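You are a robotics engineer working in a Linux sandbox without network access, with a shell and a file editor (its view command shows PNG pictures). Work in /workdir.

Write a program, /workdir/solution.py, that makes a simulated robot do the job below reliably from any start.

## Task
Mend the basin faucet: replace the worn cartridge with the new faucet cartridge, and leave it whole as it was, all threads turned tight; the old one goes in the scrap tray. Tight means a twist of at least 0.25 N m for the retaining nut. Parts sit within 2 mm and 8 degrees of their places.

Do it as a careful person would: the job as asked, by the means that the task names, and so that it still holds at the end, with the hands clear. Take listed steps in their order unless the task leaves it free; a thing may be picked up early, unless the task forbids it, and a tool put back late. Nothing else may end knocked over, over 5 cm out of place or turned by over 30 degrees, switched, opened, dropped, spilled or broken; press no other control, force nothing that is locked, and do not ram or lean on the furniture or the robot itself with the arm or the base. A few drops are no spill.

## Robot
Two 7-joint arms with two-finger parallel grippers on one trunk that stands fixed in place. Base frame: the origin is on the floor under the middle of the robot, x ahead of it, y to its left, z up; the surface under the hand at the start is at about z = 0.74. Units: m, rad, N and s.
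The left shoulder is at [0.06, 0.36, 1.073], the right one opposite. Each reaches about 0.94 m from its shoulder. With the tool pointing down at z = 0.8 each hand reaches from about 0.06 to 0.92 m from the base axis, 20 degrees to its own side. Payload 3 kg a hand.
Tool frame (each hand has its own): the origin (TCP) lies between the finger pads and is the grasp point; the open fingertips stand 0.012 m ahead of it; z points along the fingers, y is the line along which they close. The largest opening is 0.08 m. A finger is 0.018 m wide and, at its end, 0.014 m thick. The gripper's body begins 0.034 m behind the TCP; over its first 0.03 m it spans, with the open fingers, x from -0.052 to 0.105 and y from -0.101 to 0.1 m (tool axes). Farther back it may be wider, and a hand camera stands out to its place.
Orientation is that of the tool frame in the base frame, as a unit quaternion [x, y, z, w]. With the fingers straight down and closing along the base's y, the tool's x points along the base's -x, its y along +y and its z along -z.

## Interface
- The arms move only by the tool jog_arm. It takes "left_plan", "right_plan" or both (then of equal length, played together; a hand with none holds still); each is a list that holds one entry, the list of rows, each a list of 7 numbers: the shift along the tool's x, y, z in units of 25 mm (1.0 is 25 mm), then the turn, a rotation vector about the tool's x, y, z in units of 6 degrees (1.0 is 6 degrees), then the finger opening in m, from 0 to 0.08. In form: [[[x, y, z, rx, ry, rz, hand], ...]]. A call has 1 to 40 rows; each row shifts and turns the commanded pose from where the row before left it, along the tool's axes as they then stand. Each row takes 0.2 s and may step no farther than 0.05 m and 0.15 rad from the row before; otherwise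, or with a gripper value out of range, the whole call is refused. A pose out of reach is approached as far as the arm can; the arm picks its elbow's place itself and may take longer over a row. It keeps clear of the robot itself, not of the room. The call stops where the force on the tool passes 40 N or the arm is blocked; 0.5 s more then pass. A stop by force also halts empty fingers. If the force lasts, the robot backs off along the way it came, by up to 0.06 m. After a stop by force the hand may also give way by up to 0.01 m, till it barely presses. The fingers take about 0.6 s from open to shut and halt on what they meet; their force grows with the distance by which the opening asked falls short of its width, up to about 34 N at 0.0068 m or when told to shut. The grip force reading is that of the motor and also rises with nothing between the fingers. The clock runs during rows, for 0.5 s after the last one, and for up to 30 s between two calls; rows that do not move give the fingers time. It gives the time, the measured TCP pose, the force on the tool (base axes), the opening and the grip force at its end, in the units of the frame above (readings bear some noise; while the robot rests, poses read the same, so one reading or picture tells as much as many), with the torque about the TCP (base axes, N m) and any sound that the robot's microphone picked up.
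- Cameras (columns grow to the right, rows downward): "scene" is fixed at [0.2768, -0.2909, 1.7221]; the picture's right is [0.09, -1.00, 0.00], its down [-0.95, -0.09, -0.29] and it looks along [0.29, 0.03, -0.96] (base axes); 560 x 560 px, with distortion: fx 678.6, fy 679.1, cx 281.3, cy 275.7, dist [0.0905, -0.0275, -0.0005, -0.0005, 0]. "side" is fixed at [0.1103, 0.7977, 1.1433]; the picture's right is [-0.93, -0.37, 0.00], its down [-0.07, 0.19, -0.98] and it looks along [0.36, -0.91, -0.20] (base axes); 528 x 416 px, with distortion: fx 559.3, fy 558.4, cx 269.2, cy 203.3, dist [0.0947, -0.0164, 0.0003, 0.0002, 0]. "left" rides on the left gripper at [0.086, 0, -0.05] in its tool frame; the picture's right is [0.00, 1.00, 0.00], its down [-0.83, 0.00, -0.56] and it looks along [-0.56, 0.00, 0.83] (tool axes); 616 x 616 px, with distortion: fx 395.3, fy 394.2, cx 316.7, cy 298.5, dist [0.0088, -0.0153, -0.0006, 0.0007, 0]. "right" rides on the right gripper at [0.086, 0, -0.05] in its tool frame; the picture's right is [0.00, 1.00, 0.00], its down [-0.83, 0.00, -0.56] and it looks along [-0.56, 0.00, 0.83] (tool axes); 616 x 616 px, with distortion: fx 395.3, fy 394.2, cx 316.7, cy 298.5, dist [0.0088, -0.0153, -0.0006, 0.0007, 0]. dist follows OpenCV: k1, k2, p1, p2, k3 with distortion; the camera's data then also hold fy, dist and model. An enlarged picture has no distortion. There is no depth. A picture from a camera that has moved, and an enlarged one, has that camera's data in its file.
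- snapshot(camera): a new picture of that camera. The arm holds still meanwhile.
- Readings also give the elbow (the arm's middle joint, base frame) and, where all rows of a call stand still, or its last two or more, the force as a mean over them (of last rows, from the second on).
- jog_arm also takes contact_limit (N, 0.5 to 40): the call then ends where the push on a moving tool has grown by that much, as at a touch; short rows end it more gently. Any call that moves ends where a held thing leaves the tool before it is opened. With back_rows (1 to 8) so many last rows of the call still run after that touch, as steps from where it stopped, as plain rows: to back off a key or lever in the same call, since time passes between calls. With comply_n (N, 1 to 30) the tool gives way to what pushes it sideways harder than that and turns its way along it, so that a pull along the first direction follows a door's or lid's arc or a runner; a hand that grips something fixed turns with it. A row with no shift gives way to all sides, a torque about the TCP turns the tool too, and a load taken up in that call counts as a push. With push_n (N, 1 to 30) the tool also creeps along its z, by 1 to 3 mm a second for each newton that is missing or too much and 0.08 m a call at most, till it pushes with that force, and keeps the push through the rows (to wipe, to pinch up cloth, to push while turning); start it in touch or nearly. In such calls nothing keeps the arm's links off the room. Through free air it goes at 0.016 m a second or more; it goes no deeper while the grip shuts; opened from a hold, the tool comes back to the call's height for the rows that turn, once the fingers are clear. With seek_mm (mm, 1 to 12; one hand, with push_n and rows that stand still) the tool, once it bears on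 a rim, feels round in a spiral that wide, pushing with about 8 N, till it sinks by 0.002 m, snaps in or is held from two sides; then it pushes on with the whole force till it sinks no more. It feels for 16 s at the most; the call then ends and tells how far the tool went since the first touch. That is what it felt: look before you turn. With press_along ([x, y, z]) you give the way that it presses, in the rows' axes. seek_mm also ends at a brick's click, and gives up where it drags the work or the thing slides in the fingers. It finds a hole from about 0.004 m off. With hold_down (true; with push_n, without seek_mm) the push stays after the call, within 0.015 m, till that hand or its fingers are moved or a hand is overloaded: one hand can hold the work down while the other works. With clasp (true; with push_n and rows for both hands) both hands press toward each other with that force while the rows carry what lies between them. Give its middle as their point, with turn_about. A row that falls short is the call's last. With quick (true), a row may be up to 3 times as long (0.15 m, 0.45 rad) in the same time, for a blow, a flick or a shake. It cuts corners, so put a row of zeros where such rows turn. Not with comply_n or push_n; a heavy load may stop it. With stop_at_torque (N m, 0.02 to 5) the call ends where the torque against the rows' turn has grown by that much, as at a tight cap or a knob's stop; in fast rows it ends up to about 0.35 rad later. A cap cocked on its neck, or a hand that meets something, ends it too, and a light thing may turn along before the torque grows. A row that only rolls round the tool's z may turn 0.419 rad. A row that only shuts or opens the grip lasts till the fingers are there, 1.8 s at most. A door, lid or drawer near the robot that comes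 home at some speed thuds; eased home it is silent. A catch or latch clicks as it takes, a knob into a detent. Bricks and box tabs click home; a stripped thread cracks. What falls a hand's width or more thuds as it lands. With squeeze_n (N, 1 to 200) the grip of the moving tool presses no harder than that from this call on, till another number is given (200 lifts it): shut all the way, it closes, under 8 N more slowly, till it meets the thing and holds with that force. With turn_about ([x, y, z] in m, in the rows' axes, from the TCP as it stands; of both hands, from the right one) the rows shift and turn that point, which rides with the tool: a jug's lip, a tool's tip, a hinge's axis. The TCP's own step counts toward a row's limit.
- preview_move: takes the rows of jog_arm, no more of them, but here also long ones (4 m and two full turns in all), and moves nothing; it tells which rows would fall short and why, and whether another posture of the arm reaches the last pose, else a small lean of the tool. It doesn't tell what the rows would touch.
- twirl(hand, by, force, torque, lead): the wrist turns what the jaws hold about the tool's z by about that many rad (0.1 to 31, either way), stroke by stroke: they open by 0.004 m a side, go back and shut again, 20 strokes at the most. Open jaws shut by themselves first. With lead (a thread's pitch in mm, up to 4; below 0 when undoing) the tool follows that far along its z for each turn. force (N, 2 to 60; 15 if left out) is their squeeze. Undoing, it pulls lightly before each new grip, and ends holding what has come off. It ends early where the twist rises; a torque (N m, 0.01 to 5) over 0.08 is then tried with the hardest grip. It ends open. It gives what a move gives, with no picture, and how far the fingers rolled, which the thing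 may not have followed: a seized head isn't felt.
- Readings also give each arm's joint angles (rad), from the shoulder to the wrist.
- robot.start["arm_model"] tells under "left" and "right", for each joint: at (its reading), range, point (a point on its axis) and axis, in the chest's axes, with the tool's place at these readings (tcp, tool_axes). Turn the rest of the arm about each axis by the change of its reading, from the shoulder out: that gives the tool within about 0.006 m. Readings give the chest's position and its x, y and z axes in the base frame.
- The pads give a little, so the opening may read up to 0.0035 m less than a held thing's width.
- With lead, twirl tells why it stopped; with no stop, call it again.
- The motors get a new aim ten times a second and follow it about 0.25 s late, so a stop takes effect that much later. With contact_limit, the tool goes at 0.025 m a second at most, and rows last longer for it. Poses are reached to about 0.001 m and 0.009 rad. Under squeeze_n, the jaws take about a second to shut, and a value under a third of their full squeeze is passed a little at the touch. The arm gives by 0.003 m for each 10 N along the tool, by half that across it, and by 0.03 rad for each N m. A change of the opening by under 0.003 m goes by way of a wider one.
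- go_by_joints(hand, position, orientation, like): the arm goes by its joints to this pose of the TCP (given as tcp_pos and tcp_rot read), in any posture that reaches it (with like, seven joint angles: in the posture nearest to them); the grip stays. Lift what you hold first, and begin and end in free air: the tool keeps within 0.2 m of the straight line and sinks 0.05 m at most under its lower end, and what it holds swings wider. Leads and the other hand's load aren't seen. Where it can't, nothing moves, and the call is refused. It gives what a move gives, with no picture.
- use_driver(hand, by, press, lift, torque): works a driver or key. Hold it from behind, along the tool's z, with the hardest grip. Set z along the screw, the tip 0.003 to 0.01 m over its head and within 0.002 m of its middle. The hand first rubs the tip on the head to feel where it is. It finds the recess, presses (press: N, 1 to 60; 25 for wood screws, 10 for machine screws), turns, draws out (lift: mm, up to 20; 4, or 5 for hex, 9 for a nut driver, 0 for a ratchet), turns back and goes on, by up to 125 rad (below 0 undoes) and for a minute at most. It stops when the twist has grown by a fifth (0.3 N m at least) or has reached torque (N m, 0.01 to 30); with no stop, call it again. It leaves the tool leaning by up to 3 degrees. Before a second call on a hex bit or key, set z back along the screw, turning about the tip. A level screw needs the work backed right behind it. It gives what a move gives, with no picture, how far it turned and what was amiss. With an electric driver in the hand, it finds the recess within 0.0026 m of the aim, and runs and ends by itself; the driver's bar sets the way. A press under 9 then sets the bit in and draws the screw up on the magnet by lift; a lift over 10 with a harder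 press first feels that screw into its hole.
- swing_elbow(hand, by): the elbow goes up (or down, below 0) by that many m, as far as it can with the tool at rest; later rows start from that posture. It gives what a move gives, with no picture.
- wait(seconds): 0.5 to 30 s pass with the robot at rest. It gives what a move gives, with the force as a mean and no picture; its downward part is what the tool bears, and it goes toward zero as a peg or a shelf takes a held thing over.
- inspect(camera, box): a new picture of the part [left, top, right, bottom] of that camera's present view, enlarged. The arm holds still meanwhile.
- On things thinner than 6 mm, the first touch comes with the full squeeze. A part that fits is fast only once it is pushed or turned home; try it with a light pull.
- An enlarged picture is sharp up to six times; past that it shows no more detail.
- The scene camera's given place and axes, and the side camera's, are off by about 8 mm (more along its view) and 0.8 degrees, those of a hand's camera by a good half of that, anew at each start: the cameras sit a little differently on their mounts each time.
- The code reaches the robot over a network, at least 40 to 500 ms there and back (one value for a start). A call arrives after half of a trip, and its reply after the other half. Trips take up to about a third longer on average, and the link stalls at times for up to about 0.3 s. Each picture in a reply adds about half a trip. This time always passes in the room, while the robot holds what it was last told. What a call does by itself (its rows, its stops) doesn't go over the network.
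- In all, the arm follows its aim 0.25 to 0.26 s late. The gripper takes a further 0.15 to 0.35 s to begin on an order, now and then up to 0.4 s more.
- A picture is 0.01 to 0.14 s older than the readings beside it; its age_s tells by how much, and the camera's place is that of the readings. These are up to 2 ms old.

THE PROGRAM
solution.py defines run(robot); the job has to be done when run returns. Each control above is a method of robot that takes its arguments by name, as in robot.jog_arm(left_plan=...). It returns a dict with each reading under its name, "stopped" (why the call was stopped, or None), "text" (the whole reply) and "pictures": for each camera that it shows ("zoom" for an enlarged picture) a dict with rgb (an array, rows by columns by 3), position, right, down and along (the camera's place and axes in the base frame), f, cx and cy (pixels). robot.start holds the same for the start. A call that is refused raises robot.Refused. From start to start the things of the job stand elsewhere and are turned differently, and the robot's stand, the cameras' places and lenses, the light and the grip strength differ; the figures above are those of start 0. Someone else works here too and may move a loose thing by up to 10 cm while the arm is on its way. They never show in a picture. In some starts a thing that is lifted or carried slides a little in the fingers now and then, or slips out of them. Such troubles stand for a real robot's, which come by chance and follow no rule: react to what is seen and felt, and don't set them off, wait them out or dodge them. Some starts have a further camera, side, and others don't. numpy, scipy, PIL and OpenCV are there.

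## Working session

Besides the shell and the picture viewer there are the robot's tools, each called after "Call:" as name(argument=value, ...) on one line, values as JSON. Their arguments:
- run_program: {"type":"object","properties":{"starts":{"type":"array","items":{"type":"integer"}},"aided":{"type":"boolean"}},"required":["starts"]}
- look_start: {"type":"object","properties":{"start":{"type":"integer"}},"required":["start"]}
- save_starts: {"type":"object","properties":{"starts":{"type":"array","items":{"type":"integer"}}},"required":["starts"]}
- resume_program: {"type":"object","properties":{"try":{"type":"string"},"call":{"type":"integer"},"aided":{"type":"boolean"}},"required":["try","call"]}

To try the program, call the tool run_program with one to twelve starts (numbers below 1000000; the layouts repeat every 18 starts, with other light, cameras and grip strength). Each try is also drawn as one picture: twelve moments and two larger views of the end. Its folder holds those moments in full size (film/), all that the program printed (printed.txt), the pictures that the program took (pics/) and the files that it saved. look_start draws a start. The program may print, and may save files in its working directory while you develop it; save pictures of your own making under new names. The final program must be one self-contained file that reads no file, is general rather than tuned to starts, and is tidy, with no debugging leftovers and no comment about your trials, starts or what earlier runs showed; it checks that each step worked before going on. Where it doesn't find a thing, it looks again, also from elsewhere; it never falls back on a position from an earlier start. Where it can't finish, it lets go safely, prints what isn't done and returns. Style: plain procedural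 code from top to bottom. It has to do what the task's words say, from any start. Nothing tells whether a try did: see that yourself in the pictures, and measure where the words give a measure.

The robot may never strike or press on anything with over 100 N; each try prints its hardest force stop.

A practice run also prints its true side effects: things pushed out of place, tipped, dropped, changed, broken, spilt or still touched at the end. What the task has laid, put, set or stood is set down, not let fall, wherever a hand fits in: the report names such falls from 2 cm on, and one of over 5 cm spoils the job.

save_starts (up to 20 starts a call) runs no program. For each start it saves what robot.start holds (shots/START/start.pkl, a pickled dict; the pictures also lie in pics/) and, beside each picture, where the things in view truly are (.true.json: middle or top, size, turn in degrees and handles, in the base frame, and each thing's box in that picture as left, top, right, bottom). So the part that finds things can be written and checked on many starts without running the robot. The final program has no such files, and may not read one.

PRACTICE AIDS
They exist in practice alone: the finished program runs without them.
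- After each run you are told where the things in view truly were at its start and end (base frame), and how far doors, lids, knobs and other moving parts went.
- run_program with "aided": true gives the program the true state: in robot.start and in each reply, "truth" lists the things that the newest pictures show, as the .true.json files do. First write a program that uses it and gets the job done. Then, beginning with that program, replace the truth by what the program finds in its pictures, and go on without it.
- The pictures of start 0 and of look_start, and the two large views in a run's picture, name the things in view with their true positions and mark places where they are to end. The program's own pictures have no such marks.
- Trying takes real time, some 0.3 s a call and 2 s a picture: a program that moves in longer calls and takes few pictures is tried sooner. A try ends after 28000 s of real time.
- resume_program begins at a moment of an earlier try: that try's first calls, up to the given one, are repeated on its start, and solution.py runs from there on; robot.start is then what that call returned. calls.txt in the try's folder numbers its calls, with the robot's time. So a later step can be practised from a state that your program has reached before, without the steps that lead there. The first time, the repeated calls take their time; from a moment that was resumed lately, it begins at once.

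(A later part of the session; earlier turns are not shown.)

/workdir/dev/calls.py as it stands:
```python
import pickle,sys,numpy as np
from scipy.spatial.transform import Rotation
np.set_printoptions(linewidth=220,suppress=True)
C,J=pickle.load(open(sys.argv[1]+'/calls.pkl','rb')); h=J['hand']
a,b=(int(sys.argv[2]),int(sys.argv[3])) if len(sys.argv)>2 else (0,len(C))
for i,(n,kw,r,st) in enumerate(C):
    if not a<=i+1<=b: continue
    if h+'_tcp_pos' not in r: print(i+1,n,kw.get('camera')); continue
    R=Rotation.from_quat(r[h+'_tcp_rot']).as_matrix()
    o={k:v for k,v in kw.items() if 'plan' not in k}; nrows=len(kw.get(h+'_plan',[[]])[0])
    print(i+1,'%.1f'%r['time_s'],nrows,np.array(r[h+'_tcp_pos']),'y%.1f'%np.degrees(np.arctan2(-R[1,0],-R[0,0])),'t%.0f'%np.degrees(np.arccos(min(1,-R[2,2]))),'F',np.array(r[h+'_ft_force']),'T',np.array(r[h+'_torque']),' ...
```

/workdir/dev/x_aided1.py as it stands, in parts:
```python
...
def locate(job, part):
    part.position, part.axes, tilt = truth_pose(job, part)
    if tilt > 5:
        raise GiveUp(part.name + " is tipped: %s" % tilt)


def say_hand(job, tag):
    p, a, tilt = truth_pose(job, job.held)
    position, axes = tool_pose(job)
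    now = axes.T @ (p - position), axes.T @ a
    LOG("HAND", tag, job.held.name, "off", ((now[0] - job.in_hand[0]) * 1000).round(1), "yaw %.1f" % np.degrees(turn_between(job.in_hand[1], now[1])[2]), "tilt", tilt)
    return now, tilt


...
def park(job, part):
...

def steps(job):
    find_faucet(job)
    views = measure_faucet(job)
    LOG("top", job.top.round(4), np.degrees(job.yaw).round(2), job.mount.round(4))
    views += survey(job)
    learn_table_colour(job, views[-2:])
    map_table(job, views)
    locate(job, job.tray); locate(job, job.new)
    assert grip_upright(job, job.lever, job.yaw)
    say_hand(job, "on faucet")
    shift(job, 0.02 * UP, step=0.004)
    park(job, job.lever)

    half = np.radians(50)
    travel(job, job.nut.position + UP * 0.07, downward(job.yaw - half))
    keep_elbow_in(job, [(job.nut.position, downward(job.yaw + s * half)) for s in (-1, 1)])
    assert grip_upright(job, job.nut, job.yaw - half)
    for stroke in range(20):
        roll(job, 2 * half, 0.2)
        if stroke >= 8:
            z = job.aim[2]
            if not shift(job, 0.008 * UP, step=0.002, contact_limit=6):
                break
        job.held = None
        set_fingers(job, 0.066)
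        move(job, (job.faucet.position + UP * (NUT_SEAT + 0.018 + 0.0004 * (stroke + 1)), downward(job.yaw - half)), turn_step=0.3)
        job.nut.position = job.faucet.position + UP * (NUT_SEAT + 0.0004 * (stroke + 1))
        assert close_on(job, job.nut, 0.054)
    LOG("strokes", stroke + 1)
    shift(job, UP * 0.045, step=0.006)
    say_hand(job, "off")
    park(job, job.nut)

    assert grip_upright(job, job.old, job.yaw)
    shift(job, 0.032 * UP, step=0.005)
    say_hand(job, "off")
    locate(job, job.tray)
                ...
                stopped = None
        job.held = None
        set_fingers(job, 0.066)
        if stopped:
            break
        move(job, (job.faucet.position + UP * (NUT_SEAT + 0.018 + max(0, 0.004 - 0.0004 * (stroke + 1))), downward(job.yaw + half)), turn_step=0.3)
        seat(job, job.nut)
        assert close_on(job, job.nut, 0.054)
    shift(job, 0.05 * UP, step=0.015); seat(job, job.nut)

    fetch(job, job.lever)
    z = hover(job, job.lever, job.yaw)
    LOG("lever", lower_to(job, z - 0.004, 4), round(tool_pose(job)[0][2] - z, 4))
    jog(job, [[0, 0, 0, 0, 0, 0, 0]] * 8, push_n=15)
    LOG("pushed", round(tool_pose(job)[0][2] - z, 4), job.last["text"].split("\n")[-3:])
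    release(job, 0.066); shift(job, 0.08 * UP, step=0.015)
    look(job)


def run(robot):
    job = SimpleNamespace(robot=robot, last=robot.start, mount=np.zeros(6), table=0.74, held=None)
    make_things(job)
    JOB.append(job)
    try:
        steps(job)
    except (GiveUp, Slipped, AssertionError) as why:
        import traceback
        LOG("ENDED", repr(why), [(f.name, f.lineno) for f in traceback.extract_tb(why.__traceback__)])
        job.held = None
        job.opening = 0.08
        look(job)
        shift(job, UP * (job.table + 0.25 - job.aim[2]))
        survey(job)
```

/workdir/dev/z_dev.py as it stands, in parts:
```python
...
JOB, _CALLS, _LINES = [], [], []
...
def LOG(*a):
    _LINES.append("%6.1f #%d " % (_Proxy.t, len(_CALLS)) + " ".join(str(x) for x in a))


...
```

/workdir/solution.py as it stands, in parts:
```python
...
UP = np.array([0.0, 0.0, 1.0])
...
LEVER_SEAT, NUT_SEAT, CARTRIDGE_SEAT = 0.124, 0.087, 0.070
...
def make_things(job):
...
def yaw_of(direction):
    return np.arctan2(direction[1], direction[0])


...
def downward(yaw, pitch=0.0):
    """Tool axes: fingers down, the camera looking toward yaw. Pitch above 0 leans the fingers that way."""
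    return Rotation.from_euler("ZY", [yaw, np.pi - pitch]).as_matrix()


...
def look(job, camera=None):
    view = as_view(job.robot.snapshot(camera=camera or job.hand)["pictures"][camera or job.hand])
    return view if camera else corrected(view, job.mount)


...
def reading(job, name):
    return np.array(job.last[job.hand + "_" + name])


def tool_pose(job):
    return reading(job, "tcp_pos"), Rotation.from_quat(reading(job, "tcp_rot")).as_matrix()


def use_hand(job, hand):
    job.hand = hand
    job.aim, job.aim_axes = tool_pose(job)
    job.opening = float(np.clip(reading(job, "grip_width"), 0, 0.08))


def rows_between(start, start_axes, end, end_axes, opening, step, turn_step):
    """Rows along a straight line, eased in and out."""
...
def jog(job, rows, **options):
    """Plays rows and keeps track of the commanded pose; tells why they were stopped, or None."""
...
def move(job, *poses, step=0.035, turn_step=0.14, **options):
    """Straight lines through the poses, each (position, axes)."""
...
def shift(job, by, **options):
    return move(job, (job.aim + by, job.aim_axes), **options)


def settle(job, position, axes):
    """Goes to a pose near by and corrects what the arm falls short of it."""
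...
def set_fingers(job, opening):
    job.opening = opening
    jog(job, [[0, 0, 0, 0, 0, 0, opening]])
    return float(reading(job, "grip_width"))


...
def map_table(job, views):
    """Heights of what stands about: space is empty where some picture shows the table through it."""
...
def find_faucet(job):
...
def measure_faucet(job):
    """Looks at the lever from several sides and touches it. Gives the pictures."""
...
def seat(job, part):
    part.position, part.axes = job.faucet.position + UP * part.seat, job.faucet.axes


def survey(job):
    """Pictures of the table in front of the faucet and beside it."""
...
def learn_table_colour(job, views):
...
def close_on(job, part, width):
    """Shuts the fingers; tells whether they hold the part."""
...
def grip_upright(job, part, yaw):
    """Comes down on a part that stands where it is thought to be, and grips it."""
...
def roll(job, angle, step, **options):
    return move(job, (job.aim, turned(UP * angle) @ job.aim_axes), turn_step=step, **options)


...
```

```bash
cd /workdir; cut -c1-200 runs/013_start2/log.txt; for s in 6; do echo == $s; grep -v "#[0-9]*    " runs/013_start$s/log.txt | grep -v " stroke " | cut -c1-200; done
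```

```text
   2.2 #2 JOINTS [0.243 0.261 1.329] [0.25  0.283 1.328]
  33.5 #19 top [ 0.64   -0.32    0.8888] 0.12 [ 0.0019  0.0002  0.     -0.0046  0.0014  0.0013]
  54.5 #31 HAND on faucet lever off [ 0.   0.  -0.2] yaw -0.1 tilt 0
  57.0 #32 TEXT ['heard: pop']
  57.0 #32 park lever [0.056 0.104 0.   ] 75
  62.7 #33 JOINTS [ 0.243 -0.362  1.344] [ 0.241 -0.324  1.342]
  72.9 #36 HAND parking lever off [0.7 0.  1.8] yaw -0.1 tilt 4
 180.2 #89 strokes 11
 182.5 #91 HAND off nut off [-0.2  0.   0.1] yaw -77.2 tilt 0
 182.5 #91 park nut [0.136 0.088 0.   ] 45
 192.8 #93 HAND parking nut off [0.4 0.5 0.1] yaw -77.1 tilt 0
 212.0 #105 HAND off worn cartridge off [0.9 0.3 0.5] yaw -0.0 tilt 0
 217.8 #108 HAND tray worn cartridge off [ 0.8 -0.3  0.2] yaw 0.4 tilt 0
 217.8 #109 tray moved [0. 0. 0.]
 225.9 #114 grasp new cartridge -48 0 0.050900336125033085 True
 238.1 #122 HAND gripped new cartridge off [0. 0. 0.] yaw 0.0 tilt 0
 246.7 #125 HAND hover new cartridge off [-0.1  0.5  4.5] yaw 0.2 tilt 0
 251.4 #127 cart True -0.0007
 254.4 #130 grasp nut 35 0 0.0059003361250331565 True
 266.5 #137 HAND gripped nut off [0. 0. 0.] yaw 1.0 tilt 0
 278.5 #141 HAND hover nut off [ 0.1  0.3 -0.2] yaw 0.6 tilt 0
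 284.0 #143 nut True 0.0041
 289.1 #144 stroke 0 100 [-0.23  0.23  0.01] [-1.2 -0.2  4.2] 0.8496 None
 300.6 #148 stroke 1 100 [-0.02  0.04  0.02] [-3.8  0.8  4. ] 0.8457 None
 311.7 #152 stroke 2 100 [ 0.02 -0.02  0.02] [-0.8  3.9  1. ] 0.8454 None
 322.1 #156 stroke 3 100 [ 0.02 -0.02 -0.02] [ 3.3 -1.7  1. ] 0.8476 None
 332.4 #160 stroke 4 100 [ 0.04 -0.01 -0.04] [ 0.4 -0.3 -0.2] 0.8472 None
 343.3 #164 stroke 5 100 [ 0.25 -0.48  0.  ] [ 0.8 -0.4 -1.2] 0.8463 None
 354.5 #168 stroke 6 100 [-0.03 -0.02  0.  ] [0.1 0.  0.3] 0.8462 None
 365.5 #172 stroke 7 101 [ 0.43 -0.33  0.08] [ 1.3 -0.3 -1.6] 0.8453 None
 377.7 #176 stroke 8 101 [-0.26  0.45 -0.05] [ 0.3 -0.5  0.1] 0.8445 None
 388.8 #180 stroke 9 101 [-0.35  0.12  0.06] [ 0.6 -0.2  1.4] 0.844 None
 399.3 #184 stroke 10 91 [-0.12  0.31 -0.18] [0.  0.1 1. ] 0.8439 stopped in row 21 (right hand): the torque grew by the amount asked; the commanded pose is now the measured one
 400.4 #185     -41.1 [ 0.53 -0.32  0.07] [ 0.1 -1.1  0.1]
 401.4 #186     -41.6 [-0.51  0.33 -0.16] [-0.8 -0.7  1.2]
 402.6 #187     -42.1 [-0.46  0.27 -0.01] [ 0.3  0.4 -0.3]
 403.8 #188     -42.8 [ 0.5 -0.3  0.2] [-0.7  0.8  0.1]
 404.8 #189     -43.3 [ 0.44 -0.22  0.3 ] [0.2 0.7 0.2]
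 405.8 #190     -43.8 [ 0.43 -0.22  0.23] [0.3 0.5 0.2]
 406.8 #191     -44.3 [ 0.41 -0.24  0.22] [-0.2 -0.9  0.6]
 407.9 #192     -44.9 [ 0.41 -0.34  0.19] [-0.8 -0.2 -0.9]
 409.1 #193     -45.5 [ 0.45 -0.32  0.21] [-1.7 -0.3  0.6]
 410.1 #194     -46.1 [ 0.35 -0.27  0.28] [-0.1 -0.6  0.3]
 411.0 #195     -46.5 [-0.41  0.24 -0.1 ] [-3.8  0.7  2.8]
 412.0 #196     -47.4 [0.05 0.07 0.15] [-0.8 -0.9  0.9]
 412.9 #197     -47.8 [ 0.19 -0.13  0.23] [ 1.5 -1.  -0.5]
 414.1 #198     -48.3 [-0.26  0.17  0.01] [1.2 0.7 0.8]
 415.1 #199     -48.9 [-0.11  0.02  0.12] [ 0.9 -0.5  0.5]
 416.0 #200     -49.5 [-0.01  0.02  0.05] [ 2.5 -2.4 -0.9]
 417.2 #201     -50.2 [-0.21  0.06 -0.08] [-0.2  0.   0.1]
 418.2 #202     -50.7 [ 0.01 -0.02  0.14] [ 0.3 -1.   0.1]
 419.2 #203     -51.2 [ 0.13 -0.15  0.12] [ 0.4 -0.2 -0.7]
 420.2 #204     -52.1 [-0.03 -0.02 -0.01] [ 2.8 -0.7  0.9]
 421.2 #205     -52.6 [ 0.13 -0.09  0.1 ] [ 0.4 -1.  -0.4]
 422.2 #206     -53.1 [ 0.07 -0.14  0.02] [ 0.5 -0.3  0.9]
 423.3 #207     -53.7 [-0.11  0.07  0.12] [0.2 0.9 0. ]
 424.3 #208     -54.1 [-0.36  0.33 -0.12] [0.9 0.3 1.4]
 425.4 #209     -54.4 [ 0.35 -0.46  0.19] [-0.9  0.   0. ]
 431.8 #213 stroke 11 1 [-0.34 -0.35 -0.35] [ 0.6  0.3 -0.1] 0.8453 stopped in row 2 (right hand): the torque grew by the amount asked; the commanded pose is now the measured one
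 433.0 #214     49.5 [0.43 0.41 0.21] [ 1.3 -0.6  0.2]
 433.9 #215     49.2 [-0.41 -0.38 -0.11] [ 0.2  0.6 -0.1]
 434.9 #216     48.8 [-0.39 -0.4  -0.09] [0.7 0.3 1.3]
 435.9 #217     48.1 [0.32 0.36 0.41] [0.3 0.3 1.2]
 437.1 #218     47.5 [-0.39 -0.36 -0.03] [0.4 0.3 0.5]
 438.3 #219     47.0 [-0.36 -0.38 -0.1 ] [ 0.5 -0.9  1. ]
 439.4 #220     46.4 [0.31 0.32 0.5 ] [0.1 0.4 1.3]
 440.7 #221     45.8 [-0.4  -0.36  0.11] [ 1.4  2.  -0.1]
 441.7 #222     45.4 [-0.39 -0.38 -0.06] [0.6 0.2 0.4]
 442.7 #223     44.8 [-0.32 -0.26  0.15] [ 0.4  1.1 -0.1]
 443.9 #224     44.2 [-0.35 -0.31  0.01] [ 0.   0.2 -0.3]
 444.9 #225     43.6 [0.12 0.09 0.42] [2.7 1.2 0.7]
 446.1 #226     43.1 [-0.34 -0.33  0.07] [-0.1  0.1  0.2]
 447.1 #227     42.5 [0.3  0.28 0.35] [-0.5  0.   1.5]
 448.0 #228     41.9 [-0.08  0.07  0.3 ] [ 0.  -0.1 -0.7]
 449.2 #229     41.3 [-0.32 -0.33  0.18] [-0.3  0.6  0. ]
 450.2 #230     40.5 [-0.03  0.04  0.24] [ 0.8 -0.2  0.8]
 451.1 #231     40.1 [0.25 0.3  0.24] [ 2.7  1.5 -0.5]
 452.1 #232     39.4 [0.07 0.14 0.33] [3.4 1.8 0.3]
 453.3 #233     38.9 [0.11 0.16 0.28] [5.8 1.3 0.4]
 454.5 #234     38.1 [-0.06 -0.07  0.26] [ 4.   2.6 -0.4]
 455.6 #235     37.7 [-0.18 -0.19  0.05] [ 2.9  1.7 -0.4]
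 456.6 #236     37.3 [0.12 0.17 0.18] [ 2.4  1.3 -0.3]
 457.6 #237     36.1 [0.15 0.22 0.08] [2.  1.2 0.9]
 458.6 #238     35.5 [0.16 0.27 0.04] [ 2.5  0.9 -0.3]
 464.2 #242 stroke 12 2 [-0.27 -0.18 -0.47] [0.2 2.  0.6] 0.845 stopped in row 2 (right hand): the torque grew by the amount asked; the commanded pose is now the measured one
 465.4 #243     48.9 [-0.43 -0.38 -0.11] [-0.6  1.8  0.9]
 466.4 #244     48.8 [-0.39 -0.4  -0.07] [ 0.6 -0.2 -0.4]
 467.4 #245     48.3 [0.35 0.36 0.48] [ 1.  -0.8  1. ]
 468.3 #246     47.8 [-0.35 -0.29  0.35] [-0.5  0.4 -0.3]
 469.5 #247     47.2 [-0.37 -0.32  0.3 ] [-1.2  0.8  0.3]
 470.5 #248     46.7 [0.35 0.35 0.46] [ 0.9 -1.2  0.1]
 471.4 #249     46.2 [-0.22 -0.23  0.45] [-0.8  0.2  0. ]
 472.4 #250     45.5 [-0.26 -0.22  0.36] [1.3 2.2 0.2]
 473.6 #251     44.8 [-0.26 -0.28  0.35] [-1.7  0.9  0.1]
 474.6 #252     44.2 [-0.26 -0.24  0.4 ] [-0.4  0.4 -0.3]
 475.8 #253     43.5 [-0.27 -0.24  0.4 ] [-0.8  0.3 -0.1]
 476.8 #254     43.1 [0.37 0.31 0.36] [-0.2  0.9  1.4]
 478.0 #255     42.5 [-0.38 -0.29  0.12] [ 0.8 -1.2 -1. ]
 479.2 #256     41.8 [0.42 0.4  0.25] [ 0.7 -0.4  1.1]
 480.1 #257     41.3 [-0.36 -0.16  0.17] [2.3 2.4 0.1]
 481.1 #258     40.6 [-0.32 -0.19  0.03] [ 1.4  1.1 -0.1]
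 482.3 #259     40.0 [-0.41 -0.3  -0.11] [ 1.3 -0.6  1.4]
 483.4 #260     39.5 [-0.38 -0.3  -0.18] [ 0.4 -0.8  0.8]
 484.6 #261     38.9 [0.3  0.34 0.31] [-0.4  0.3  1.1]
 485.6 #262     38.2 [0.2  0.21 0.35] [1.6 1.4 0.6]
 486.6 #263     37.8 [0.27 0.27 0.31] [ 2.4  1.8 -0.1]
 487.8 #264     37.1 [0.04 0.15 0.26] [ 3.6  2.  -0.4]
 488.7 #265     36.1 [0.19 0.24 0.23] [1.7 2.  1.9]
 489.7 #266     35.7 [-0.22 -0.22  0.01] [ 2.4  3.7 -0.6]
 490.9 #267     35.4 [0.25 0.2  0.17] [1.8 2.6 0. ]
 496.9 #271 stroke 13 0 [ 0.32  0.28 -0.24] [-1.1 -0.5  1.2] 0.8453 stopped in row 2 (right hand): the torque grew by the amount asked; the commanded pose is now the measured one
 498.1 #272     50.8 [0.47 0.39 0.47] [-1.2 -0.2  2. ]
 499.3 #273     50.6 [0.31 0.34 0.59] [-0.2  0.1  1.2]
 502.7 #276 grasp lever 76 0 0.00220033612503312 True
 504.7 #277 JOINTS [ 0.247 -0.366  1.346] [ 0.24  -0.336  1.345]
 515.4 #284 HAND gripped lever off [ 1.  -0.2  0. ] yaw 0.0 tilt 0
 527.5 #288 HAND hover lever off [ 0.8 -0.2  0.7] yaw -0.3 tilt 0
 530.7 #290 TEXT ['heard: snap']
 530.7 #290 lever True 0.0002
 533.1 #291 pushed -0.0003 ["right joints allow a turn about the tool's z of: [2.618, -4.363]", 'chest position: [-0.0003, 0.0001, 1.0729]', 'chest axes: [[1.0, 0.0, 0.0005], [0.0, 1.0, -0.0001], [-0.
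 537.7 #294 END
== 6
   2.0 #2 JOINTS [0.17  0.288 1.372] [0.178 0.299 1.371]
  28.6 #19 top [ 0.5403 -0.3197  0.8886] -0.12 [ 0.0001  0.0001 -0.0113  0.0055 -0.0003 -0.0045]
  47.3 #30 HAND on faucet lever off [ 0.3 -0.3 -0.4] yaw 0.1 tilt 0
  49.4 #31 TEXT ['heard: pop']
  49.4 #31 park lever [0.064 0.104 0.   ] 78
  56.4 #32 JOINTS [ 0.173 -0.353  1.378] [ 0.172 -0.347  1.378]
  66.1 #35 HAND parking lever off [ 0.3 -0.3 -0.6] yaw -0.2 tilt 0
 171.5 #90 strokes 11
 173.7 #92 HAND off nut off [-0.1 -1.   0.3] yaw -83.0 tilt 0
 173.7 #92 park nut [0.144 0.08  0.   ] 48
 183.2 #94 HAND parking nut off [ 0.3 -0.3 -0.2] yaw -82.8 tilt 0
 199.4 #104 HAND off worn cartridge off [ 0.3 -0.9 -0.3] yaw 0.1 tilt 1
 204.6 #107 HAND tray worn cartridge off [-0.1 -1.7  0. ] yaw 0.0 tilt 1
 204.6 #108 tray moved [0. 0. 0.]
 211.8 #113 grasp new cartridge -9 1 0.01610260775887884 True
 221.6 #120 HAND gripped new cartridge off [-0.  0. -0.] yaw 1.0 tilt 1
 229.5 #123 HAND hover new cartridge off [-0.   0.4  0.1] yaw 0.5 tilt 0
 234.1 #125 cart True -0.0002
 237.0 #128 grasp nut 48 0 0.006102607997297449 True
 238.8 #129 JOINTS [ 0.173 -0.363  1.382] [ 0.167 -0.356  1.382]
 250.1 #137 HAND gripped nut off [-0.7  0.7 -0. ] yaw 0.0 tilt 0
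 260.3 #140 HAND hover nut off [-0.2  0.6 -0.6] yaw -1.0 tilt 0
 265.0 #142 nut True 0.0049
 393.9 #203 grasp lever 77 0 0.0024026079972974124 True
 407.1 #210 HAND gripped lever off [ 1.  -0.2 -0. ] yaw 0.0 tilt 0
 419.9 #214 HAND hover lever off [ 0.4 -1.1  0. ] yaw -0.5 tilt 0
 424.3 #218 TEXT ['heard: snap']
 424.3 #218 lever True 0.0006
 426.6 #219 pushed 0.0005 ["right joints allow a turn about the tool's z of: [2.094, -3.84]", 'chest position: [-0.0003, -0.0001, 1.0729]', 'chest axes: [[1.0, 0.0, 0.0003], [0.0, 1.0, 0.0], [-0.0003,
 430.9 #222 END
```

```bash
cd /workdir; grep -A12 "stroke 9" runs/013_start6/log.txt | cut -c1-130 | tail -12; cat > dev/x_nut.py <<'E'


def run(robot):
    job = SimpleNamespace(robot=robot, last=robot.start, mount=np.zeros(6), table=0.74, held=None)
    make_things(job); JOB.append(job)
    find_faucet(job)
    views = measure_faucet(job) + survey(job)
    learn_table_colour(job, views[-2:]); map_table(job, views)
    locate(job, job.tray); locate(job, job.new)
    assert grip_upright(job, job.lever, job.yaw)
    shift(job, 0.02 * UP, step=0.004)
    park(job, job.lever)
    def nut():
        return [t["yaw"] for t in robot.snapshot(camera=job.hand)["truth"] if t["name"] == "retaining nut"]
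    def step(angle, pic=True, **o):
        jog(job, [[0, 0, 0, 0, 0, -angle / 6, 0]] + [[0, 0, 0, 0, 0, 0, 0]] * 4, **o)
        LOG("  yaw %.1f" % np.degrees(yaw_of(-tool_pose(job)[1][:, 0])), "T", reading(job, "torque"), "w", reading(job, "grip_width"), reading(job, "grip_force"), nut() if pic else "")
    assert grip_upright(job, job.nut, job.yaw - 0.3)
    step(0); LOG(job.last["text"])
    LOG("undo")
    for i in range(8): step(1.5, i % 2)
    step(20); LOG("tighten")
    step(-14)
    for i in range(14): step(-2, i % 2)
    job.held = None; set_fingers(job, 0.066); LOG("released", nut())
    move(job, (job.nut.position + UP * 0.018, downward(job.yaw + 0.3)))
    job.opening = 0
    jog(job, [[0, 0, 0, 0, 0, 0, 0]], squeeze_n=18); LOG("18 N")
    for i in range(8): step(-2, i % 2)
    jog(job, [[0, 0, 0, 0, 0, 0, 0.066]], squeeze_n=200); job.opening = 0.066; LOG("released", nut())
E
python3 - <<'E'
s=open('/workdir/dev/x_aided1.py').read(); open('/workdir/dev/x_aidlib.py','w').write(s[:s.index('def steps')])
E
cat dev/p/[a-y]_*.py dev/x_aidlib.py dev/x_nut.py dev/z_dev.py > solution.py
```

```text
 373.4 #183 stroke 10 88 [-0.58  0.24 -0.23] [ 1.5 -0.4 -0.5] 0.8442 stopped in row 20 (right hand): the torque grew by the amount
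 374.2 #184     -37.9 [ 0.37 -0.07  0.16] [-0.5 -0.2 -0.1]
 375.0 #185     -38.4 [ 0.13 -0.29  0.14] [ 0.2 -1.   0.9]
 375.9 #186     -38.9 [-0.35  0.4  -0.02] [ 2.3  0.4 -0.1]
 376.9 #187     -39.5 [ 0.08 -0.3   0.1 ] [-1.9 -1.  -0.5]
 378.0 #188     -39.9 [-0.18  0.4   0.24] [0.9 0.1 1. ]
 379.0 #189     -40.9 [ 0.4  -0.31  0.35] [-4.4 -2.2 -0.1]
 379.9 #190     -41.1 [ 0.47 -0.43  0.34] [-0.7 -0.6  0.7]
 380.7 #191     -41.7 [-0.47  0.47  0.11] [-0.5 -0.4  2.1]
 381.5 #192     -42.3 [ 0.45 -0.48  0.33] [-1.3 -0.6  0. ]
 382.4 #193     -42.8 [ 0.46 -0.46  0.43] [ 0.4  0.4 -0.5]
 384.1 #194     -43.5 [-0.28  0.54  0.26] [ 0.8 -0.4  0.1]
```

Call:
run_program(starts=[2], aided=true)

```text
start 2: the program ran to its end; ended at 169 s after 103 calls; force stops 0; side effects: none; picture: runs/014_start2/film.png
truly, at the start (base frame, m): faucet cartridge middle [0.463, -0.182, 0.773], turned -138.0 degrees; retaining nut middle [0.64, -0.32, 0.839], turned -90.0 degrees; faucet lever middle [0.609, -0.32, 0.88], turned -90.0 degrees; worn cartridge middle [0.638, -0.32, 0.843], turned -90.0 degrees; scrap tray top [0.675, -0.13, 0.744], turned -87.0 degrees; number zero tile middle [0.525, 0.017, 0.789], turned -90.0 degrees; number three tile middle [0.525, 0.058, 0.789], turned -90.0 degrees; number nine tile middle [0.525, 0.099, 0.789], turned -90.0 degrees; number one tile middle [0.525, 0.14, 0.789], turned -90.0 degrees; oak number board middle [0.65, 0.14, 0.757], turned -90.0 degrees; number six tile middle [0.525, 0.181, 0.789], turned -90.0 degrees; scrap tray middle [0.675, -0.13, 0.757], turned -87.0 degrees; tile holder middle [0.525, 0.14, 0.754], turned -90.0 degrees; number zero tile middle [0.525, 0.222, 0.789], turned -90.0 degrees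; measuring jug middle [0.22, -0.773, 1.02], turned 180.0 degrees
truly, at the end (base frame, m): faucet cartridge middle [0.463, -0.182, 0.773], turned -138.0 degrees; retaining nut middle [0.64, -0.32, 0.839], turned -103.0 degrees; faucet lever middle [0.576, -0.453, 0.756], turned -15.0 degrees; worn cartridge middle [0.638, -0.32, 0.843], turned -90.0 degrees; scrap tray top [0.675, -0.13, 0.744], turned -87.0 degrees; scrap tray middle [0.675, -0.13, 0.757], turned -87.0 degrees; leaflet middle [0.876, -0.365, 0.873], turned -92.0 degrees; number zero tile middle [0.525, 0.017, 0.789], turned -90.0 degrees; number three tile middle [0.525, 0.058, 0.789], turned -90.0 degrees; number six tile middle [0.525, 0.181, 0.789], turned -90.0 degrees; number zero tile middle [0.525, 0.222, 0.789], turned -90.0 degrees; number one tile middle [0.525, 0.14, 0.789], turned -90.0 degrees; number eight tile middle [0.525, 0.263, 0.789], turned -90.0 degrees; number nine tile middle [0.525, 0.099, 0.789], turned -90.0 degrees; tile holder middle [0.525, 0.14, 0.754], turned -90.0 degrees
```

```bash
cd /workdir; tail -n +6 runs/014_start2/log.txt | grep -v "^left\|^chest" | cut -c1-160
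```

```text
  92.5 #48   yaw -17.1 T [-0.42  0.27 -0.03] w 0.0523 27.9 [-91.0]
  92.5 #48 time_s: 92.5
right_tcp_pos: [0.6401, -0.3201, 0.8449]
right_tcp_rot: [0.149, 0.989, 0.002, 0.001]
right_ft_force: [-0.6, 0.6, 0.7]
right_mean force: [0.49, -0.14, 0.25]
right_torque: [-0.42, 0.27, -0.03]
right_grip_width: 0.0523
right_grip_force: 27.9
right_joint angles: [0.197, 0.443, -0.126, 2.107, 0.103, 0.595, 0.297]
right_elbow: [0.27, -0.3303, 1.3244]
right joints allow a turn about the tool's z of: [2.269, -4.712]
  92.5 #48 undo
  94.8 #49   yaw -15.9 T [ 0.33 -0.13  0.05] w 0.0522 27.2 
  96.5 #51   yaw -14.3 T [-0.31  0.16 -0.08] w 0.0522 27.2 [-88.0]
  98.8 #52   yaw -12.9 T [-0.32  0.14 -0.08] w 0.0521 26.9 
 100.5 #54   yaw -11.3 T [-0.36  0.13  0.02] w 0.0523 27.4 [-86.0]
 102.8 #55   yaw -9.5 T [ 0.55 -0.14 -0.01] w 0.0523 26.9 
 104.6 #57   yaw -8.1 T [-0.64  0.07 -0.06] w 0.0523 26.4 [-83.0]
 106.8 #58   yaw -6.9 T [ 0.66 -0.01  0.08] w 0.0523 26.6 
 108.5 #60   yaw -5.0 T [-0.62  0.03  0.02] w 0.0523 26.6 [-80.0]
 110.8 #62   yaw 14.9 T [0.41 0.22 0.04] w 0.0523 26.4 [-60.0]
 110.8 #62 tighten
 113.1 #64   yaw 0.9 T [ 0.37 -0.14  0.  ] w 0.0523 26.7 [-74.0]
 115.2 #65   yaw -0.9 T [0.05 0.21 0.01] w 0.0523 27.0 
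 117.0 #67   yaw -3.2 T [ 0.18  0.19 -0.03] w 0.0523 27.1 [-78.0]
 119.3 #68   yaw -4.9 T [-0.15 -0.25 -0.06] w 0.0523 26.7 
 121.8 #70   yaw -7.2 T [ 0.05 -0.03 -0.03] w 0.0523 27.3 [-82.0]
 124.8 #71   yaw -9.1 T [0.48 0.05 0.05] w 0.0523 27.1 
 126.6 #73   yaw -11.3 T [0.52 0.   0.01] w 0.0523 27.2 [-86.0]
 128.8 #74   yaw -13.4 T [ 0.53 -0.04  0.03] w 0.0523 27.0 
 130.5 #76   yaw -15.1 T [-0.42  0.04 -0.05] w 0.0523 27.1 [-90.0]
 133.7 #77   yaw -16.9 T [ 0.54 -0.11  0.14] w 0.0523 27.1 
 136.2 #79   yaw -19.1 T [ 0.49 -0.09  0.12] w 0.0523 26.8 [-94.0]
 138.6 #80   yaw -21.1 T [ 0.45 -0.14  0.08] w 0.0523 26.7 
 140.3 #82   yaw -23.3 T [ 0.58 -0.26  0.09] w 0.0523 26.9 [-98.0]
 142.5 #83   yaw -25.1 T [ 0.53 -0.26  0.1 ] w 0.0523 27.3 
 144.3 #85   yaw -27.0 T [ 0.38 -0.23  0.34] w 0.0523 26.6 [-102.0]
 146.1 #87 released [-102.0]
 150.1 #89 18 N
 151.9 #90   yaw 15.4 T [0.33 0.13 0.2 ] w 0.0538 16.2 
 153.7 #92   yaw 13.2 T [0.28 0.1  0.16] w 0.0536 15.5 [-102.0]
 155.9 #93   yaw 11.1 T [-0.28 -0.09 -0.14] w 0.0539 15.1 
 158.3 #95   yaw 8.9 T [0.17 0.07 0.11] w 0.0535 16.6 [-102.0]
 160.6 #96   yaw 6.9 T [0.26 0.1  0.02] w 0.0531 15.5 
 162.4 #98   yaw 5.3 T [0.21 0.08 0.08] w 0.0525 15.5 [-102.0]
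 164.6 #99   yaw 2.7 T [-0.36 -0.03 -0.09] w 0.0521 15.5 
 166.3 #101   yaw 1.5 T [-0.31  0.09  0.1 ] w 0.0522 15.8 [-103.0]
 168.0 #103 released [-103.0]
 168.0 #103 END
```

```bash
cd /workdir; python3 dev/calls.py runs/014_start2 38 47 | cut -c1-150; grep -n "" runs/014_start2/calls.txt | sed -n 38,46p | cut -c1-100; cat > dev/x_nut.py <<'E'


def run(robot):
    job = SimpleNamespace(robot=robot, last=robot.start, mount=np.zeros(6), table=0.74, held=None)
    make_things(job); JOB.append(job); use_hand(job, "right")
    A = np.array([0.64, -0.32, 0.74 + NUT_SEAT])
    def nut():
        return [t["yaw"] for t in robot.snapshot(camera=job.hand)["truth"] if t["name"] == "retaining nut"]
    def step(angle, pic=True, n=4):
        jog(job, [[0, 0, 0, 0, 0, -angle / 6, 0]])
        T = []
        for _ in range(n):
            T.append(tool_pose(job)[1].T @ reading(job, "torque"))
            jog(job, [[0, 0, 0, 0, 0, 0, 0]])
        LOG("  yaw %.1f" % np.degrees(yaw_of(-tool_pose(job)[1][:, 0])), "Tx", np.array(T)[:, 0].round(2), "Tz", np.array(T)[:, 2].round(2), reading(job, "grip_width"), nut() if pic else "")
    job.opening = 0.07
    for hold, yaw in ((0.024, 0), (0.028, 0), (0.031, 0), (0.028, 0.1), (0.028, 0.2), (0.024, 0.1)):
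        move(job, (A + UP * hold, downward(yaw)), step=0.01); settle(job, A + UP * hold, downward(yaw))
        set_fingers(job, 0); LOG("hold", hold, yaw); step(0, False)
        set_fingers(job, 0.066)
    move(job, (A + UP * 0.028, downward(0.3)), step=0.01)
    set_fingers(job, 0)
    for i in range(9): step(-3, True, 3)
    set_fingers(job, 0.066); LOG(nut())
E
cat dev/p/[a-y]_*.py dev/x_aidlib.py dev/x_nut.py dev/z_dev.py > solution.py
```

```text
38 75.4 1 [ 0.5833 -0.4232  0.754 ] y75.5 t0 F [ 0.4 -1.4 -0.1] T [ 0.   -0.02  0.01] w 0.0665 E [ 0.3  -0.39  1.3 ]  
39 77.2 5 [ 0.5835 -0.4231  0.7945] y75.5 t0 F [ 0.2 -1.1  0.3] T [-0.02  0.02 -0.02] w 0.0665 E [ 0.27 -0.39  1.32]  
40 82.8 24 [ 0.6408 -0.3197  0.8755] y-17.1 t0 F [-0.2  0.2  0.4] T [-0.03 -0.02  0.03] w 0.0765 E [ 0.25 -0.33  1.34]  
41 83.8 1 [ 0.6407 -0.3197  0.8756] y-17.1 t0 F [ 0.   0.1 -0.4] T [ 0.01  0.01 -0.04] w 0.0765 E [ 0.25 -0.33  1.34]  
42 84.7 1 [ 0.6407 -0.3197  0.8744] y-17.1 t0 F [-0.4  0.4 -0.6] T [ 0.   -0.01  0.02] w 0.0765 E [ 0.25 -0.33  1.34]  
43 85.7 1 [ 0.6394 -0.3201  0.8747] y-17.6 t0 F [-0.7  0.1 -0.5] T [-0.01  0.   -0.03] w 0.0765 E [ 0.25 -0.33  1.33]  
44 86.7 1 [ 0.6399 -0.3198  0.8753] y-17.0 t0 F [-0.5 -0.3  0.1] T [-0.03 -0.03  0.01] w 0.0765 E [ 0.25 -0.33  1.34]  
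45 88.9 7 [ 0.6399 -0.3199  0.8456] y-17.1 t0 F [-0.3  0.3  0.8] T [-0.02 -0.02  0.03] w 0.0765 E [ 0.27 -0.33  1.33] {'contact_limit': 5} 
46 90.8 1 [ 0.64   -0.32    0.8449] y-17.1 t0 F [ 0.2 -0.9  0.2] T [ 0.27 -0.14  0.09] w 0.0527 E [ 0.27 -0.33  1.32]  
47 92.5 5 [ 0.6401 -0.3201  0.8449] y-17.1 t0 F [-0.6  0.6  0.7] T [-0.42  0.27 -0.03] w 0.0523 E [ 0.27 -0.33  1.32]  
38:38 75.4 s jog_arm
39:39 77.2 s jog_arm
40:40 82.8 s jog_arm
41:41 83.8 s jog_arm
42:42 84.7 s jog_arm
43:43 85.7 s jog_arm
44:44 86.7 s jog_arm
45:45 88.9 s jog_arm
46:46 90.8 s jog_arm
```

Call:
resume_program(try="runs/014_start2", call=44, aided=true)

```text
start 2: the program ran to its end; ended at 195 s after 107 calls; force stops 0; side effects: none; picture: runs/015_start2/film.png
truly, at the start (base frame, m): faucet cartridge middle [0.463, -0.182, 0.773], turned -138.0 degrees; retaining nut middle [0.64, -0.32, 0.839], turned -90.0 degrees; faucet lever middle [0.609, -0.32, 0.88], turned -90.0 degrees; worn cartridge middle [0.638, -0.32, 0.843], turned -90.0 degrees; scrap tray top [0.675, -0.13, 0.744], turned -87.0 degrees; number zero tile middle [0.525, 0.017, 0.789], turned -90.0 degrees; number three tile middle [0.525, 0.058, 0.789], turned -90.0 degrees; number nine tile middle [0.525, 0.099, 0.789], turned -90.0 degrees; number one tile middle [0.525, 0.14, 0.789], turned -90.0 degrees; oak number board middle [0.65, 0.14, 0.757], turned -90.0 degrees; number six tile middle [0.525, 0.181, 0.789], turned -90.0 degrees; scrap tray middle [0.675, -0.13, 0.757], turned -87.0 degrees; tile holder middle [0.525, 0.14, 0.754], turned -90.0 degrees; number zero tile middle [0.525, 0.222, 0.789], turned -90.0 degrees; measuring jug middle [0.22, -0.773, 1.02], turned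 180.0 degrees
truly, at the end (base frame, m): faucet cartridge middle [0.463, -0.182, 0.773], turned -138.0 degrees; retaining nut middle [0.64, -0.32, 0.839], turned -109.0 degrees; faucet lever middle [0.576, -0.453, 0.756], turned -15.0 degrees; worn cartridge middle [0.638, -0.32, 0.843], turned -90.0 degrees; scrap tray top [0.675, -0.13, 0.744], turned -87.0 degrees; scrap tray middle [0.675, -0.13, 0.757], turned -87.0 degrees; leaflet middle [0.876, -0.365, 0.873], turned -92.0 degrees; number zero tile middle [0.525, 0.017, 0.789], turned -90.0 degrees; number three tile middle [0.525, 0.058, 0.789], turned -90.0 degrees; number six tile middle [0.525, 0.181, 0.789], turned -90.0 degrees; number zero tile middle [0.525, 0.222, 0.789], turned -90.0 degrees; number one tile middle [0.525, 0.14, 0.789], turned -90.0 degrees; number eight tile middle [0.525, 0.263, 0.789], turned -90.0 degrees; number nine tile middle [0.525, 0.099, 0.789], turned -90.0 degrees; tile holder middle [0.525, 0.14, 0.754], turned -90.0 degrees
```

```bash
cd /workdir; cut -c1-160 runs/015_start2/log.txt
```

```text
  90.6 #4 hold 0.024 0
  95.5 #9   yaw 0.1 Tx [ 0.29  0.32  0.31 -0.44] Tz [0.08 0.06 0.06 0.03] 0.0537 
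 101.6 #14 hold 0.028 0
 106.5 #19   yaw 0.1 Tx [-0.35 -0.32  0.37  0.35] Tz [-0.07 -0.12  0.02  0.06] 0.0539 
 113.5 #24 hold 0.031 0
 118.3 #29   yaw 0.1 Tx [-0.35 -0.35  0.35  0.37] Tz [-0.09 -0.06  0.08  0.04] 0.0535 
 123.6 #33 hold 0.028 0.1
 128.5 #38   yaw 5.8 Tx [ 0.35  0.34 -0.34  0.31] Tz [ 0.05  0.02 -0.06  0.07] 0.0534 
 133.7 #42 hold 0.028 0.2
 138.6 #47   yaw 11.9 Tx [-0.21 -0.22 -0.22 -0.22] Tz [-0.06 -0.09 -0.1  -0.07] 0.0521 
 144.6 #52 hold 0.024 0.1
 149.4 #57   yaw 6.0 Tx [ 0.26 -0.33 -0.31 -0.28] Tz [ 0.06 -0.07 -0.06 -0.15] 0.0533 
 157.7 #65   yaw 14.2 Tx [-0.01 -0.09 -0.02] Tz [0.05 0.02 0.02] 0.0523 [-92.0]
 162.0 #70   yaw 11.3 Tx [-0.05 -0.04 -0.21] Tz [-0.11 -0.12 -0.12] 0.0521 [-94.0]
 166.4 #75   yaw 8.4 Tx [ 0.25 -0.06  0.4 ] Tz [-0.17 -0.11 -0.01] 0.0521 [-97.0]
 170.8 #80   yaw 5.5 Tx [-0.05  0.14 -0.14] Tz [-0.1  -0.12 -0.24] 0.0521 [-99.0]
 175.1 #85   yaw 2.7 Tx [-0.03  0.54 -0.46] Tz [-0.39  0.08 -0.15] 0.0521 [-102.0]
 179.5 #90   yaw -0.3 Tx [0.21 0.54 0.51] Tz [-0.4  -0.21  0.04] 0.0521 [-105.0]
 183.8 #95   yaw -3.1 Tx [-0.3  -0.27 -0.24] Tz [-0.73 -0.48 -0.54] 0.0521 [-108.0]
 188.3 #100   yaw -5.7 Tx [ 0.23 -0.25  0.34] Tz [-0.54 -0.6  -0.24] 0.0524 [-108.0]
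 192.5 #105   yaw -8.9 Tx [0.   0.33 0.37] Tz [-0.66 -0.27 -0.13] 0.0528 [-109.0]
 194.6 #107 [-109.0]
 194.6 #107 END
```

```bash
cd /workdir; cat > dev/x_nut.py <<'E'


def run(robot):
    job = SimpleNamespace(robot=robot, last=robot.start, mount=np.zeros(6), table=0.74, held=None)
    make_things(job); JOB.append(job); use_hand(job, "right")
    A = np.array([0.64, -0.32, 0.74 + NUT_SEAT])
    def nut():
        return [t["yaw"] for t in robot.snapshot(camera=job.hand)["truth"] if t["name"] == "retaining nut"][0]
    def yaw(): return round(np.degrees(yaw_of(-tool_pose(job)[1][:, 0])), 1)
    job.opening = 0.07
    move(job, (A + UP * 0.018, downward(0)), step=0.01); settle(job, A + UP * 0.018, downward(0))
    set_fingers(job, 0)
    for limit, step in ((0.1, 0.04), (0.15, 0.04), (0.2, 0.04), (0.25, 0.04), (0.3, 0.04), (0.4, 0.04), (0.5, 0.04), (0.7, 0.04), (0.3, 0.14), (0.4, 0.14), (0.6, 0.14), (0.9, 0.2), (1.5, 0.4)):
        n = nut()
        roll(job, np.radians(-70 - n), 0.1)
        set_fingers(job, 0.066); move(job, (A + UP * 0.018, downward(0.5)), turn_step=0.3); set_fingers(job, 0)
        y0, n0 = yaw(), nut()
        st = roll(job, -1.1, step, stop_at_torque=limit)
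        LOG(limit, step, "hand", round(yaw() - y0, 1), "nut", n0, nut(), reading(job, "torque"), reading(job, "grip_width"), (st or "")[:50])
    set_fingers(job, 0.066); move(job, (A + UP * 0.018, downward(0.3)), turn_step=0.3); set_fingers(job, 0)
    roll(job, np.radians(-80 - nut()), 0.1); LOG(nut())
    for by in (0.8, 0.5):
        job.last = robot.twirl(hand="right", by=by, force=30, torque=0.4, lead=1.5)
        LOG(nut(), yaw(), [l for l in job.last["text"].split("\n") if not l.startswith(("left", "right", "chest"))])
E
cat dev/p/[a-y]_*.py dev/x_aidlib.py dev/x_nut.py dev/z_dev.py > solution.py
```

```text
(no output)
```

Call:
resume_program(try="runs/014_start2", call=44, aided=true)

```text
start 2: the program ran to its end; ended at 266 s after 119 calls; force stops 0; side effects: none; picture: runs/016_start2/film.png
truly, at the start (base frame, m): faucet cartridge middle [0.463, -0.182, 0.773], turned -138.0 degrees; retaining nut middle [0.64, -0.32, 0.839], turned -90.0 degrees; faucet lever middle [0.609, -0.32, 0.88], turned -90.0 degrees; worn cartridge middle [0.638, -0.32, 0.843], turned -90.0 degrees; scrap tray top [0.675, -0.13, 0.744], turned -87.0 degrees; number zero tile middle [0.525, 0.017, 0.789], turned -90.0 degrees; number three tile middle [0.525, 0.058, 0.789], turned -90.0 degrees; number nine tile middle [0.525, 0.099, 0.789], turned -90.0 degrees; number one tile middle [0.525, 0.14, 0.789], turned -90.0 degrees; oak number board middle [0.65, 0.14, 0.757], turned -90.0 degrees; number six tile middle [0.525, 0.181, 0.789], turned -90.0 degrees; scrap tray middle [0.675, -0.13, 0.757], turned -87.0 degrees; tile holder middle [0.525, 0.14, 0.754], turned -90.0 degrees; number zero tile middle [0.525, 0.222, 0.789],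 turned -90.0 degrees; measuring jug middle [0.22, -0.773, 1.02], turned 180.0 degrees
truly, at the end (base frame, m): faucet cartridge middle [0.463, -0.182, 0.773], turned -138.0 degrees; retaining nut middle [0.64, -0.32, 0.839], turned -115.0 degrees; faucet lever middle [0.576, -0.453, 0.756], turned -15.0 degrees; worn cartridge middle [0.638, -0.32, 0.843], turned -91.0 degrees; scrap tray top [0.675, -0.13, 0.744], turned -87.0 degrees; scrap tray middle [0.675, -0.13, 0.757], turned -87.0 degrees; leaflet middle [0.876, -0.365, 0.873], turned -92.0 degrees; number zero tile middle [0.525, 0.017, 0.789], turned -90.0 degrees; number three tile middle [0.525, 0.058, 0.789], turned -90.0 degrees; number six tile middle [0.525, 0.181, 0.789], turned -90.0 degrees; number zero tile middle [0.525, 0.222, 0.789], turned -90.0 degrees; number one tile middle [0.525, 0.14, 0.789], turned -90.0 degrees; number eight tile middle [0.525, 0.263, 0.789], turned -90.0 degrees; number nine tile middle [0.525, 0.099, 0.789], turned -90.0 degrees; tile holder middle [0.525, 0.14, 0.754], turned -90.0 degrees
```

```bash
cd /workdir; cut -c1-400 runs/016_start2/log.txt
```

```text
 101.8 #13 0.1 0.04 hand -21.6 nut -71.0 -92.0 [-0.13  0.14 -0.08] 0.0531 stopped in row 11 (right hand): the torque grew by
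 113.1 #21 0.15 0.04 hand -27.8 nut -70.0 -98.0 [ 0.51 -0.13  0.03] 0.0534 stopped in row 13 (right hand): the torque grew by
 124.8 #29 0.2 0.04 hand -29.3 nut -70.0 -100.0 [ 0.59 -0.12  0.1 ] 0.0533 stopped in row 14 (right hand): the torque grew by
 136.6 #37 0.25 0.04 hand -29.9 nut -70.0 -100.0 [-0.01 -0.12 -0.25] 0.0533 stopped in row 14 (right hand): the torque grew by
 148.8 #45 0.3 0.04 hand -31.0 nut -70.0 -101.0 [ 0.53 -0.08 -0.04] 0.0531 stopped in row 15 (right hand): the torque grew by
 161.3 #53 0.4 0.04 hand -32.6 nut -70.0 -103.0 [-0.5   0.07 -0.24] 0.0531 stopped in row 16 (right hand): the torque grew by
 172.4 #61 0.5 0.04 hand -31.3 nut -73.0 -105.0 [-0.46  0.13 -0.12] 0.0526 stopped in row 15 (right hand): the torque grew by
 185.3 #69 0.7 0.04 hand -35.4 nut -72.0 -108.0 [ 0.49 -0.12  0.35] 0.0531 stopped in row 17 (right hand): the torque grew by
 194.8 #77 0.3 0.14 hand -29.4 nut -74.0 -106.0 [-0.38  0.04 -0.45] 0.0523 stopped in row 5 (right hand): the torque grew by 
 204.4 #85 0.4 0.14 hand -36.6 nut -70.0 -109.0 [ 0.53 -0.15  0.1 ] 0.0528 stopped in row 6 (right hand): the torque grew by 
 213.9 #93 0.6 0.14 hand -35.7 nut -74.0 -111.0 [ 0.4  -0.06  0.11] 0.0522 stopped in row 6 (right hand): the torque grew by 
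 223.0 #101 0.9 0.2 hand -41.2 nut -73.0 -113.0 [-0.11 -0.02 -0.22] 0.053 stopped in row 6 (right hand): the torque grew by 
 232.2 #109 1.5 0.4 hand -63.0 nut -82.0 -116.0 [0.   0.09 0.01] 0.0533 
 240.6 #115 -116.0
 252.8 #117 -115.0 49.5 ['time_s: 252.8', 'fingers rolled: 0.017', 'strokes: 2', 'stopped: the twist at the wrist rose to the torque asked for']
 265.8 #119 -115.0 49.4 ['time_s: 265.8', 'fingers rolled: 0.017', 'strokes: 2', 'stopped: the twist at the wrist rose to the torque asked for']
 265.8 #119 END
```

```bash
cd /workdir; python3 - <<'E'
s=open('dev/x_aided1.py').read()
a=s.index("    for stroke in range(20):\n        roll(job, 2 * half"); b=s.index('    LOG("strokes"')
s=s[:a]+'''    for stroke in range(20):
        jog(job, [[0] * 7] * (stroke > 0) + [[0, 0, 0, 0, 0, -100 / 6 / 6, 0]] * 6)
        if stroke >= 9:
            job.opening = 0
            job.nut.position = job.faucet.position + UP * (NUT_SEAT + 0.0004 * (stroke + 1))
            assert close_on(job, job.nut, 0.054)
            if not shift(job, 0.008 * UP, step=0.002, contact_limit=6):
                break
        job.held = None
        job.opening = 0.066
        jog(job, [[0] * 6 + [0.066]] + rows_between(job.aim, job.aim_axes, job.faucet.position + UP * (NUT_SEAT + 0.018 + 0.0004 * (stroke + 1)), downward(job.yaw - half), 0.066, 0.01, 0.3))
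'''+s[b:]
a=s.index("    for stroke in range(20):\n        start = yaw_of"); b=s.index('    shift(job, 0.05 * UP, step=0.015); seat(job, job.nut)')
s=s[:a]+'''    stops = 0
    for stroke in range(16):
        start = yaw_of(-job.aim_axes[:, 0])
        stopped = jog(job, [[0] * 7] * (stroke > 0) + [[0, 0, 0, 0, 0, 100 / 6 / 13, 0]] * 13, stop_at_torque=0.5, **({"push_n": 5} if stroke < 1 else {}))
        if stopped or stroke < 1:
            LOG("stroke", stroke, round(np.degrees(start - yaw_of(-tool_pose(job)[1][:, 0]))), reading(job, "torque"), reading(job, "grip_force"), tool_pose(job)[0][2], (stopped or "")[:50])
        job.held = None
        job.opening = 0.066
        stops += bool(stopped)
        jog(job, [[0] * 6 + [0.066]] + rows_between(job.aim, job.aim_axes, job.faucet.position + UP * (NUT_SEAT + 0.018 + max(0, 0.004 - 0.0004 * (stroke + 1))), downward(job.yaw + half), 0.066, 0.01, 0.3))
        if stops == 2:
            break
'''+s[b:]
s=s.replace('''    jog(job, [[0, 0, 0, 0, 0, 0, 0]] * 8, push_n=15)
    LOG("pushed", round(tool_pose(job)[0][2] - z, 4), job.last["text"].split("\\n")[-3:])
''','')
s=s.replace('''    LOG("HAND", tag''','''    if np.linalg.norm(now[0] - job.in_hand[0]) > 0.0018 or tilt > 1: LOG("HAND", tag''')
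s=s.replace('''        look(job)
        shift(job, UP * (job.table + 0.25''','''        look(job)
        job.opening = 0.08
        shift(job, UP * (job.table + 0.25''')
s=s.replace('''LOG("ENDED", repr(why),''','''LOG("ENDED", repr(why), job.held and job.held.name, tool_pose(job)[0], job.last["stopped"],''')
open('dev/x_aided1.py','w').write(s)
E
cat dev/p/[a-y]_*.py dev/x_aided1.py dev/z_dev.py > solution.py
```

```text
(no output)
```

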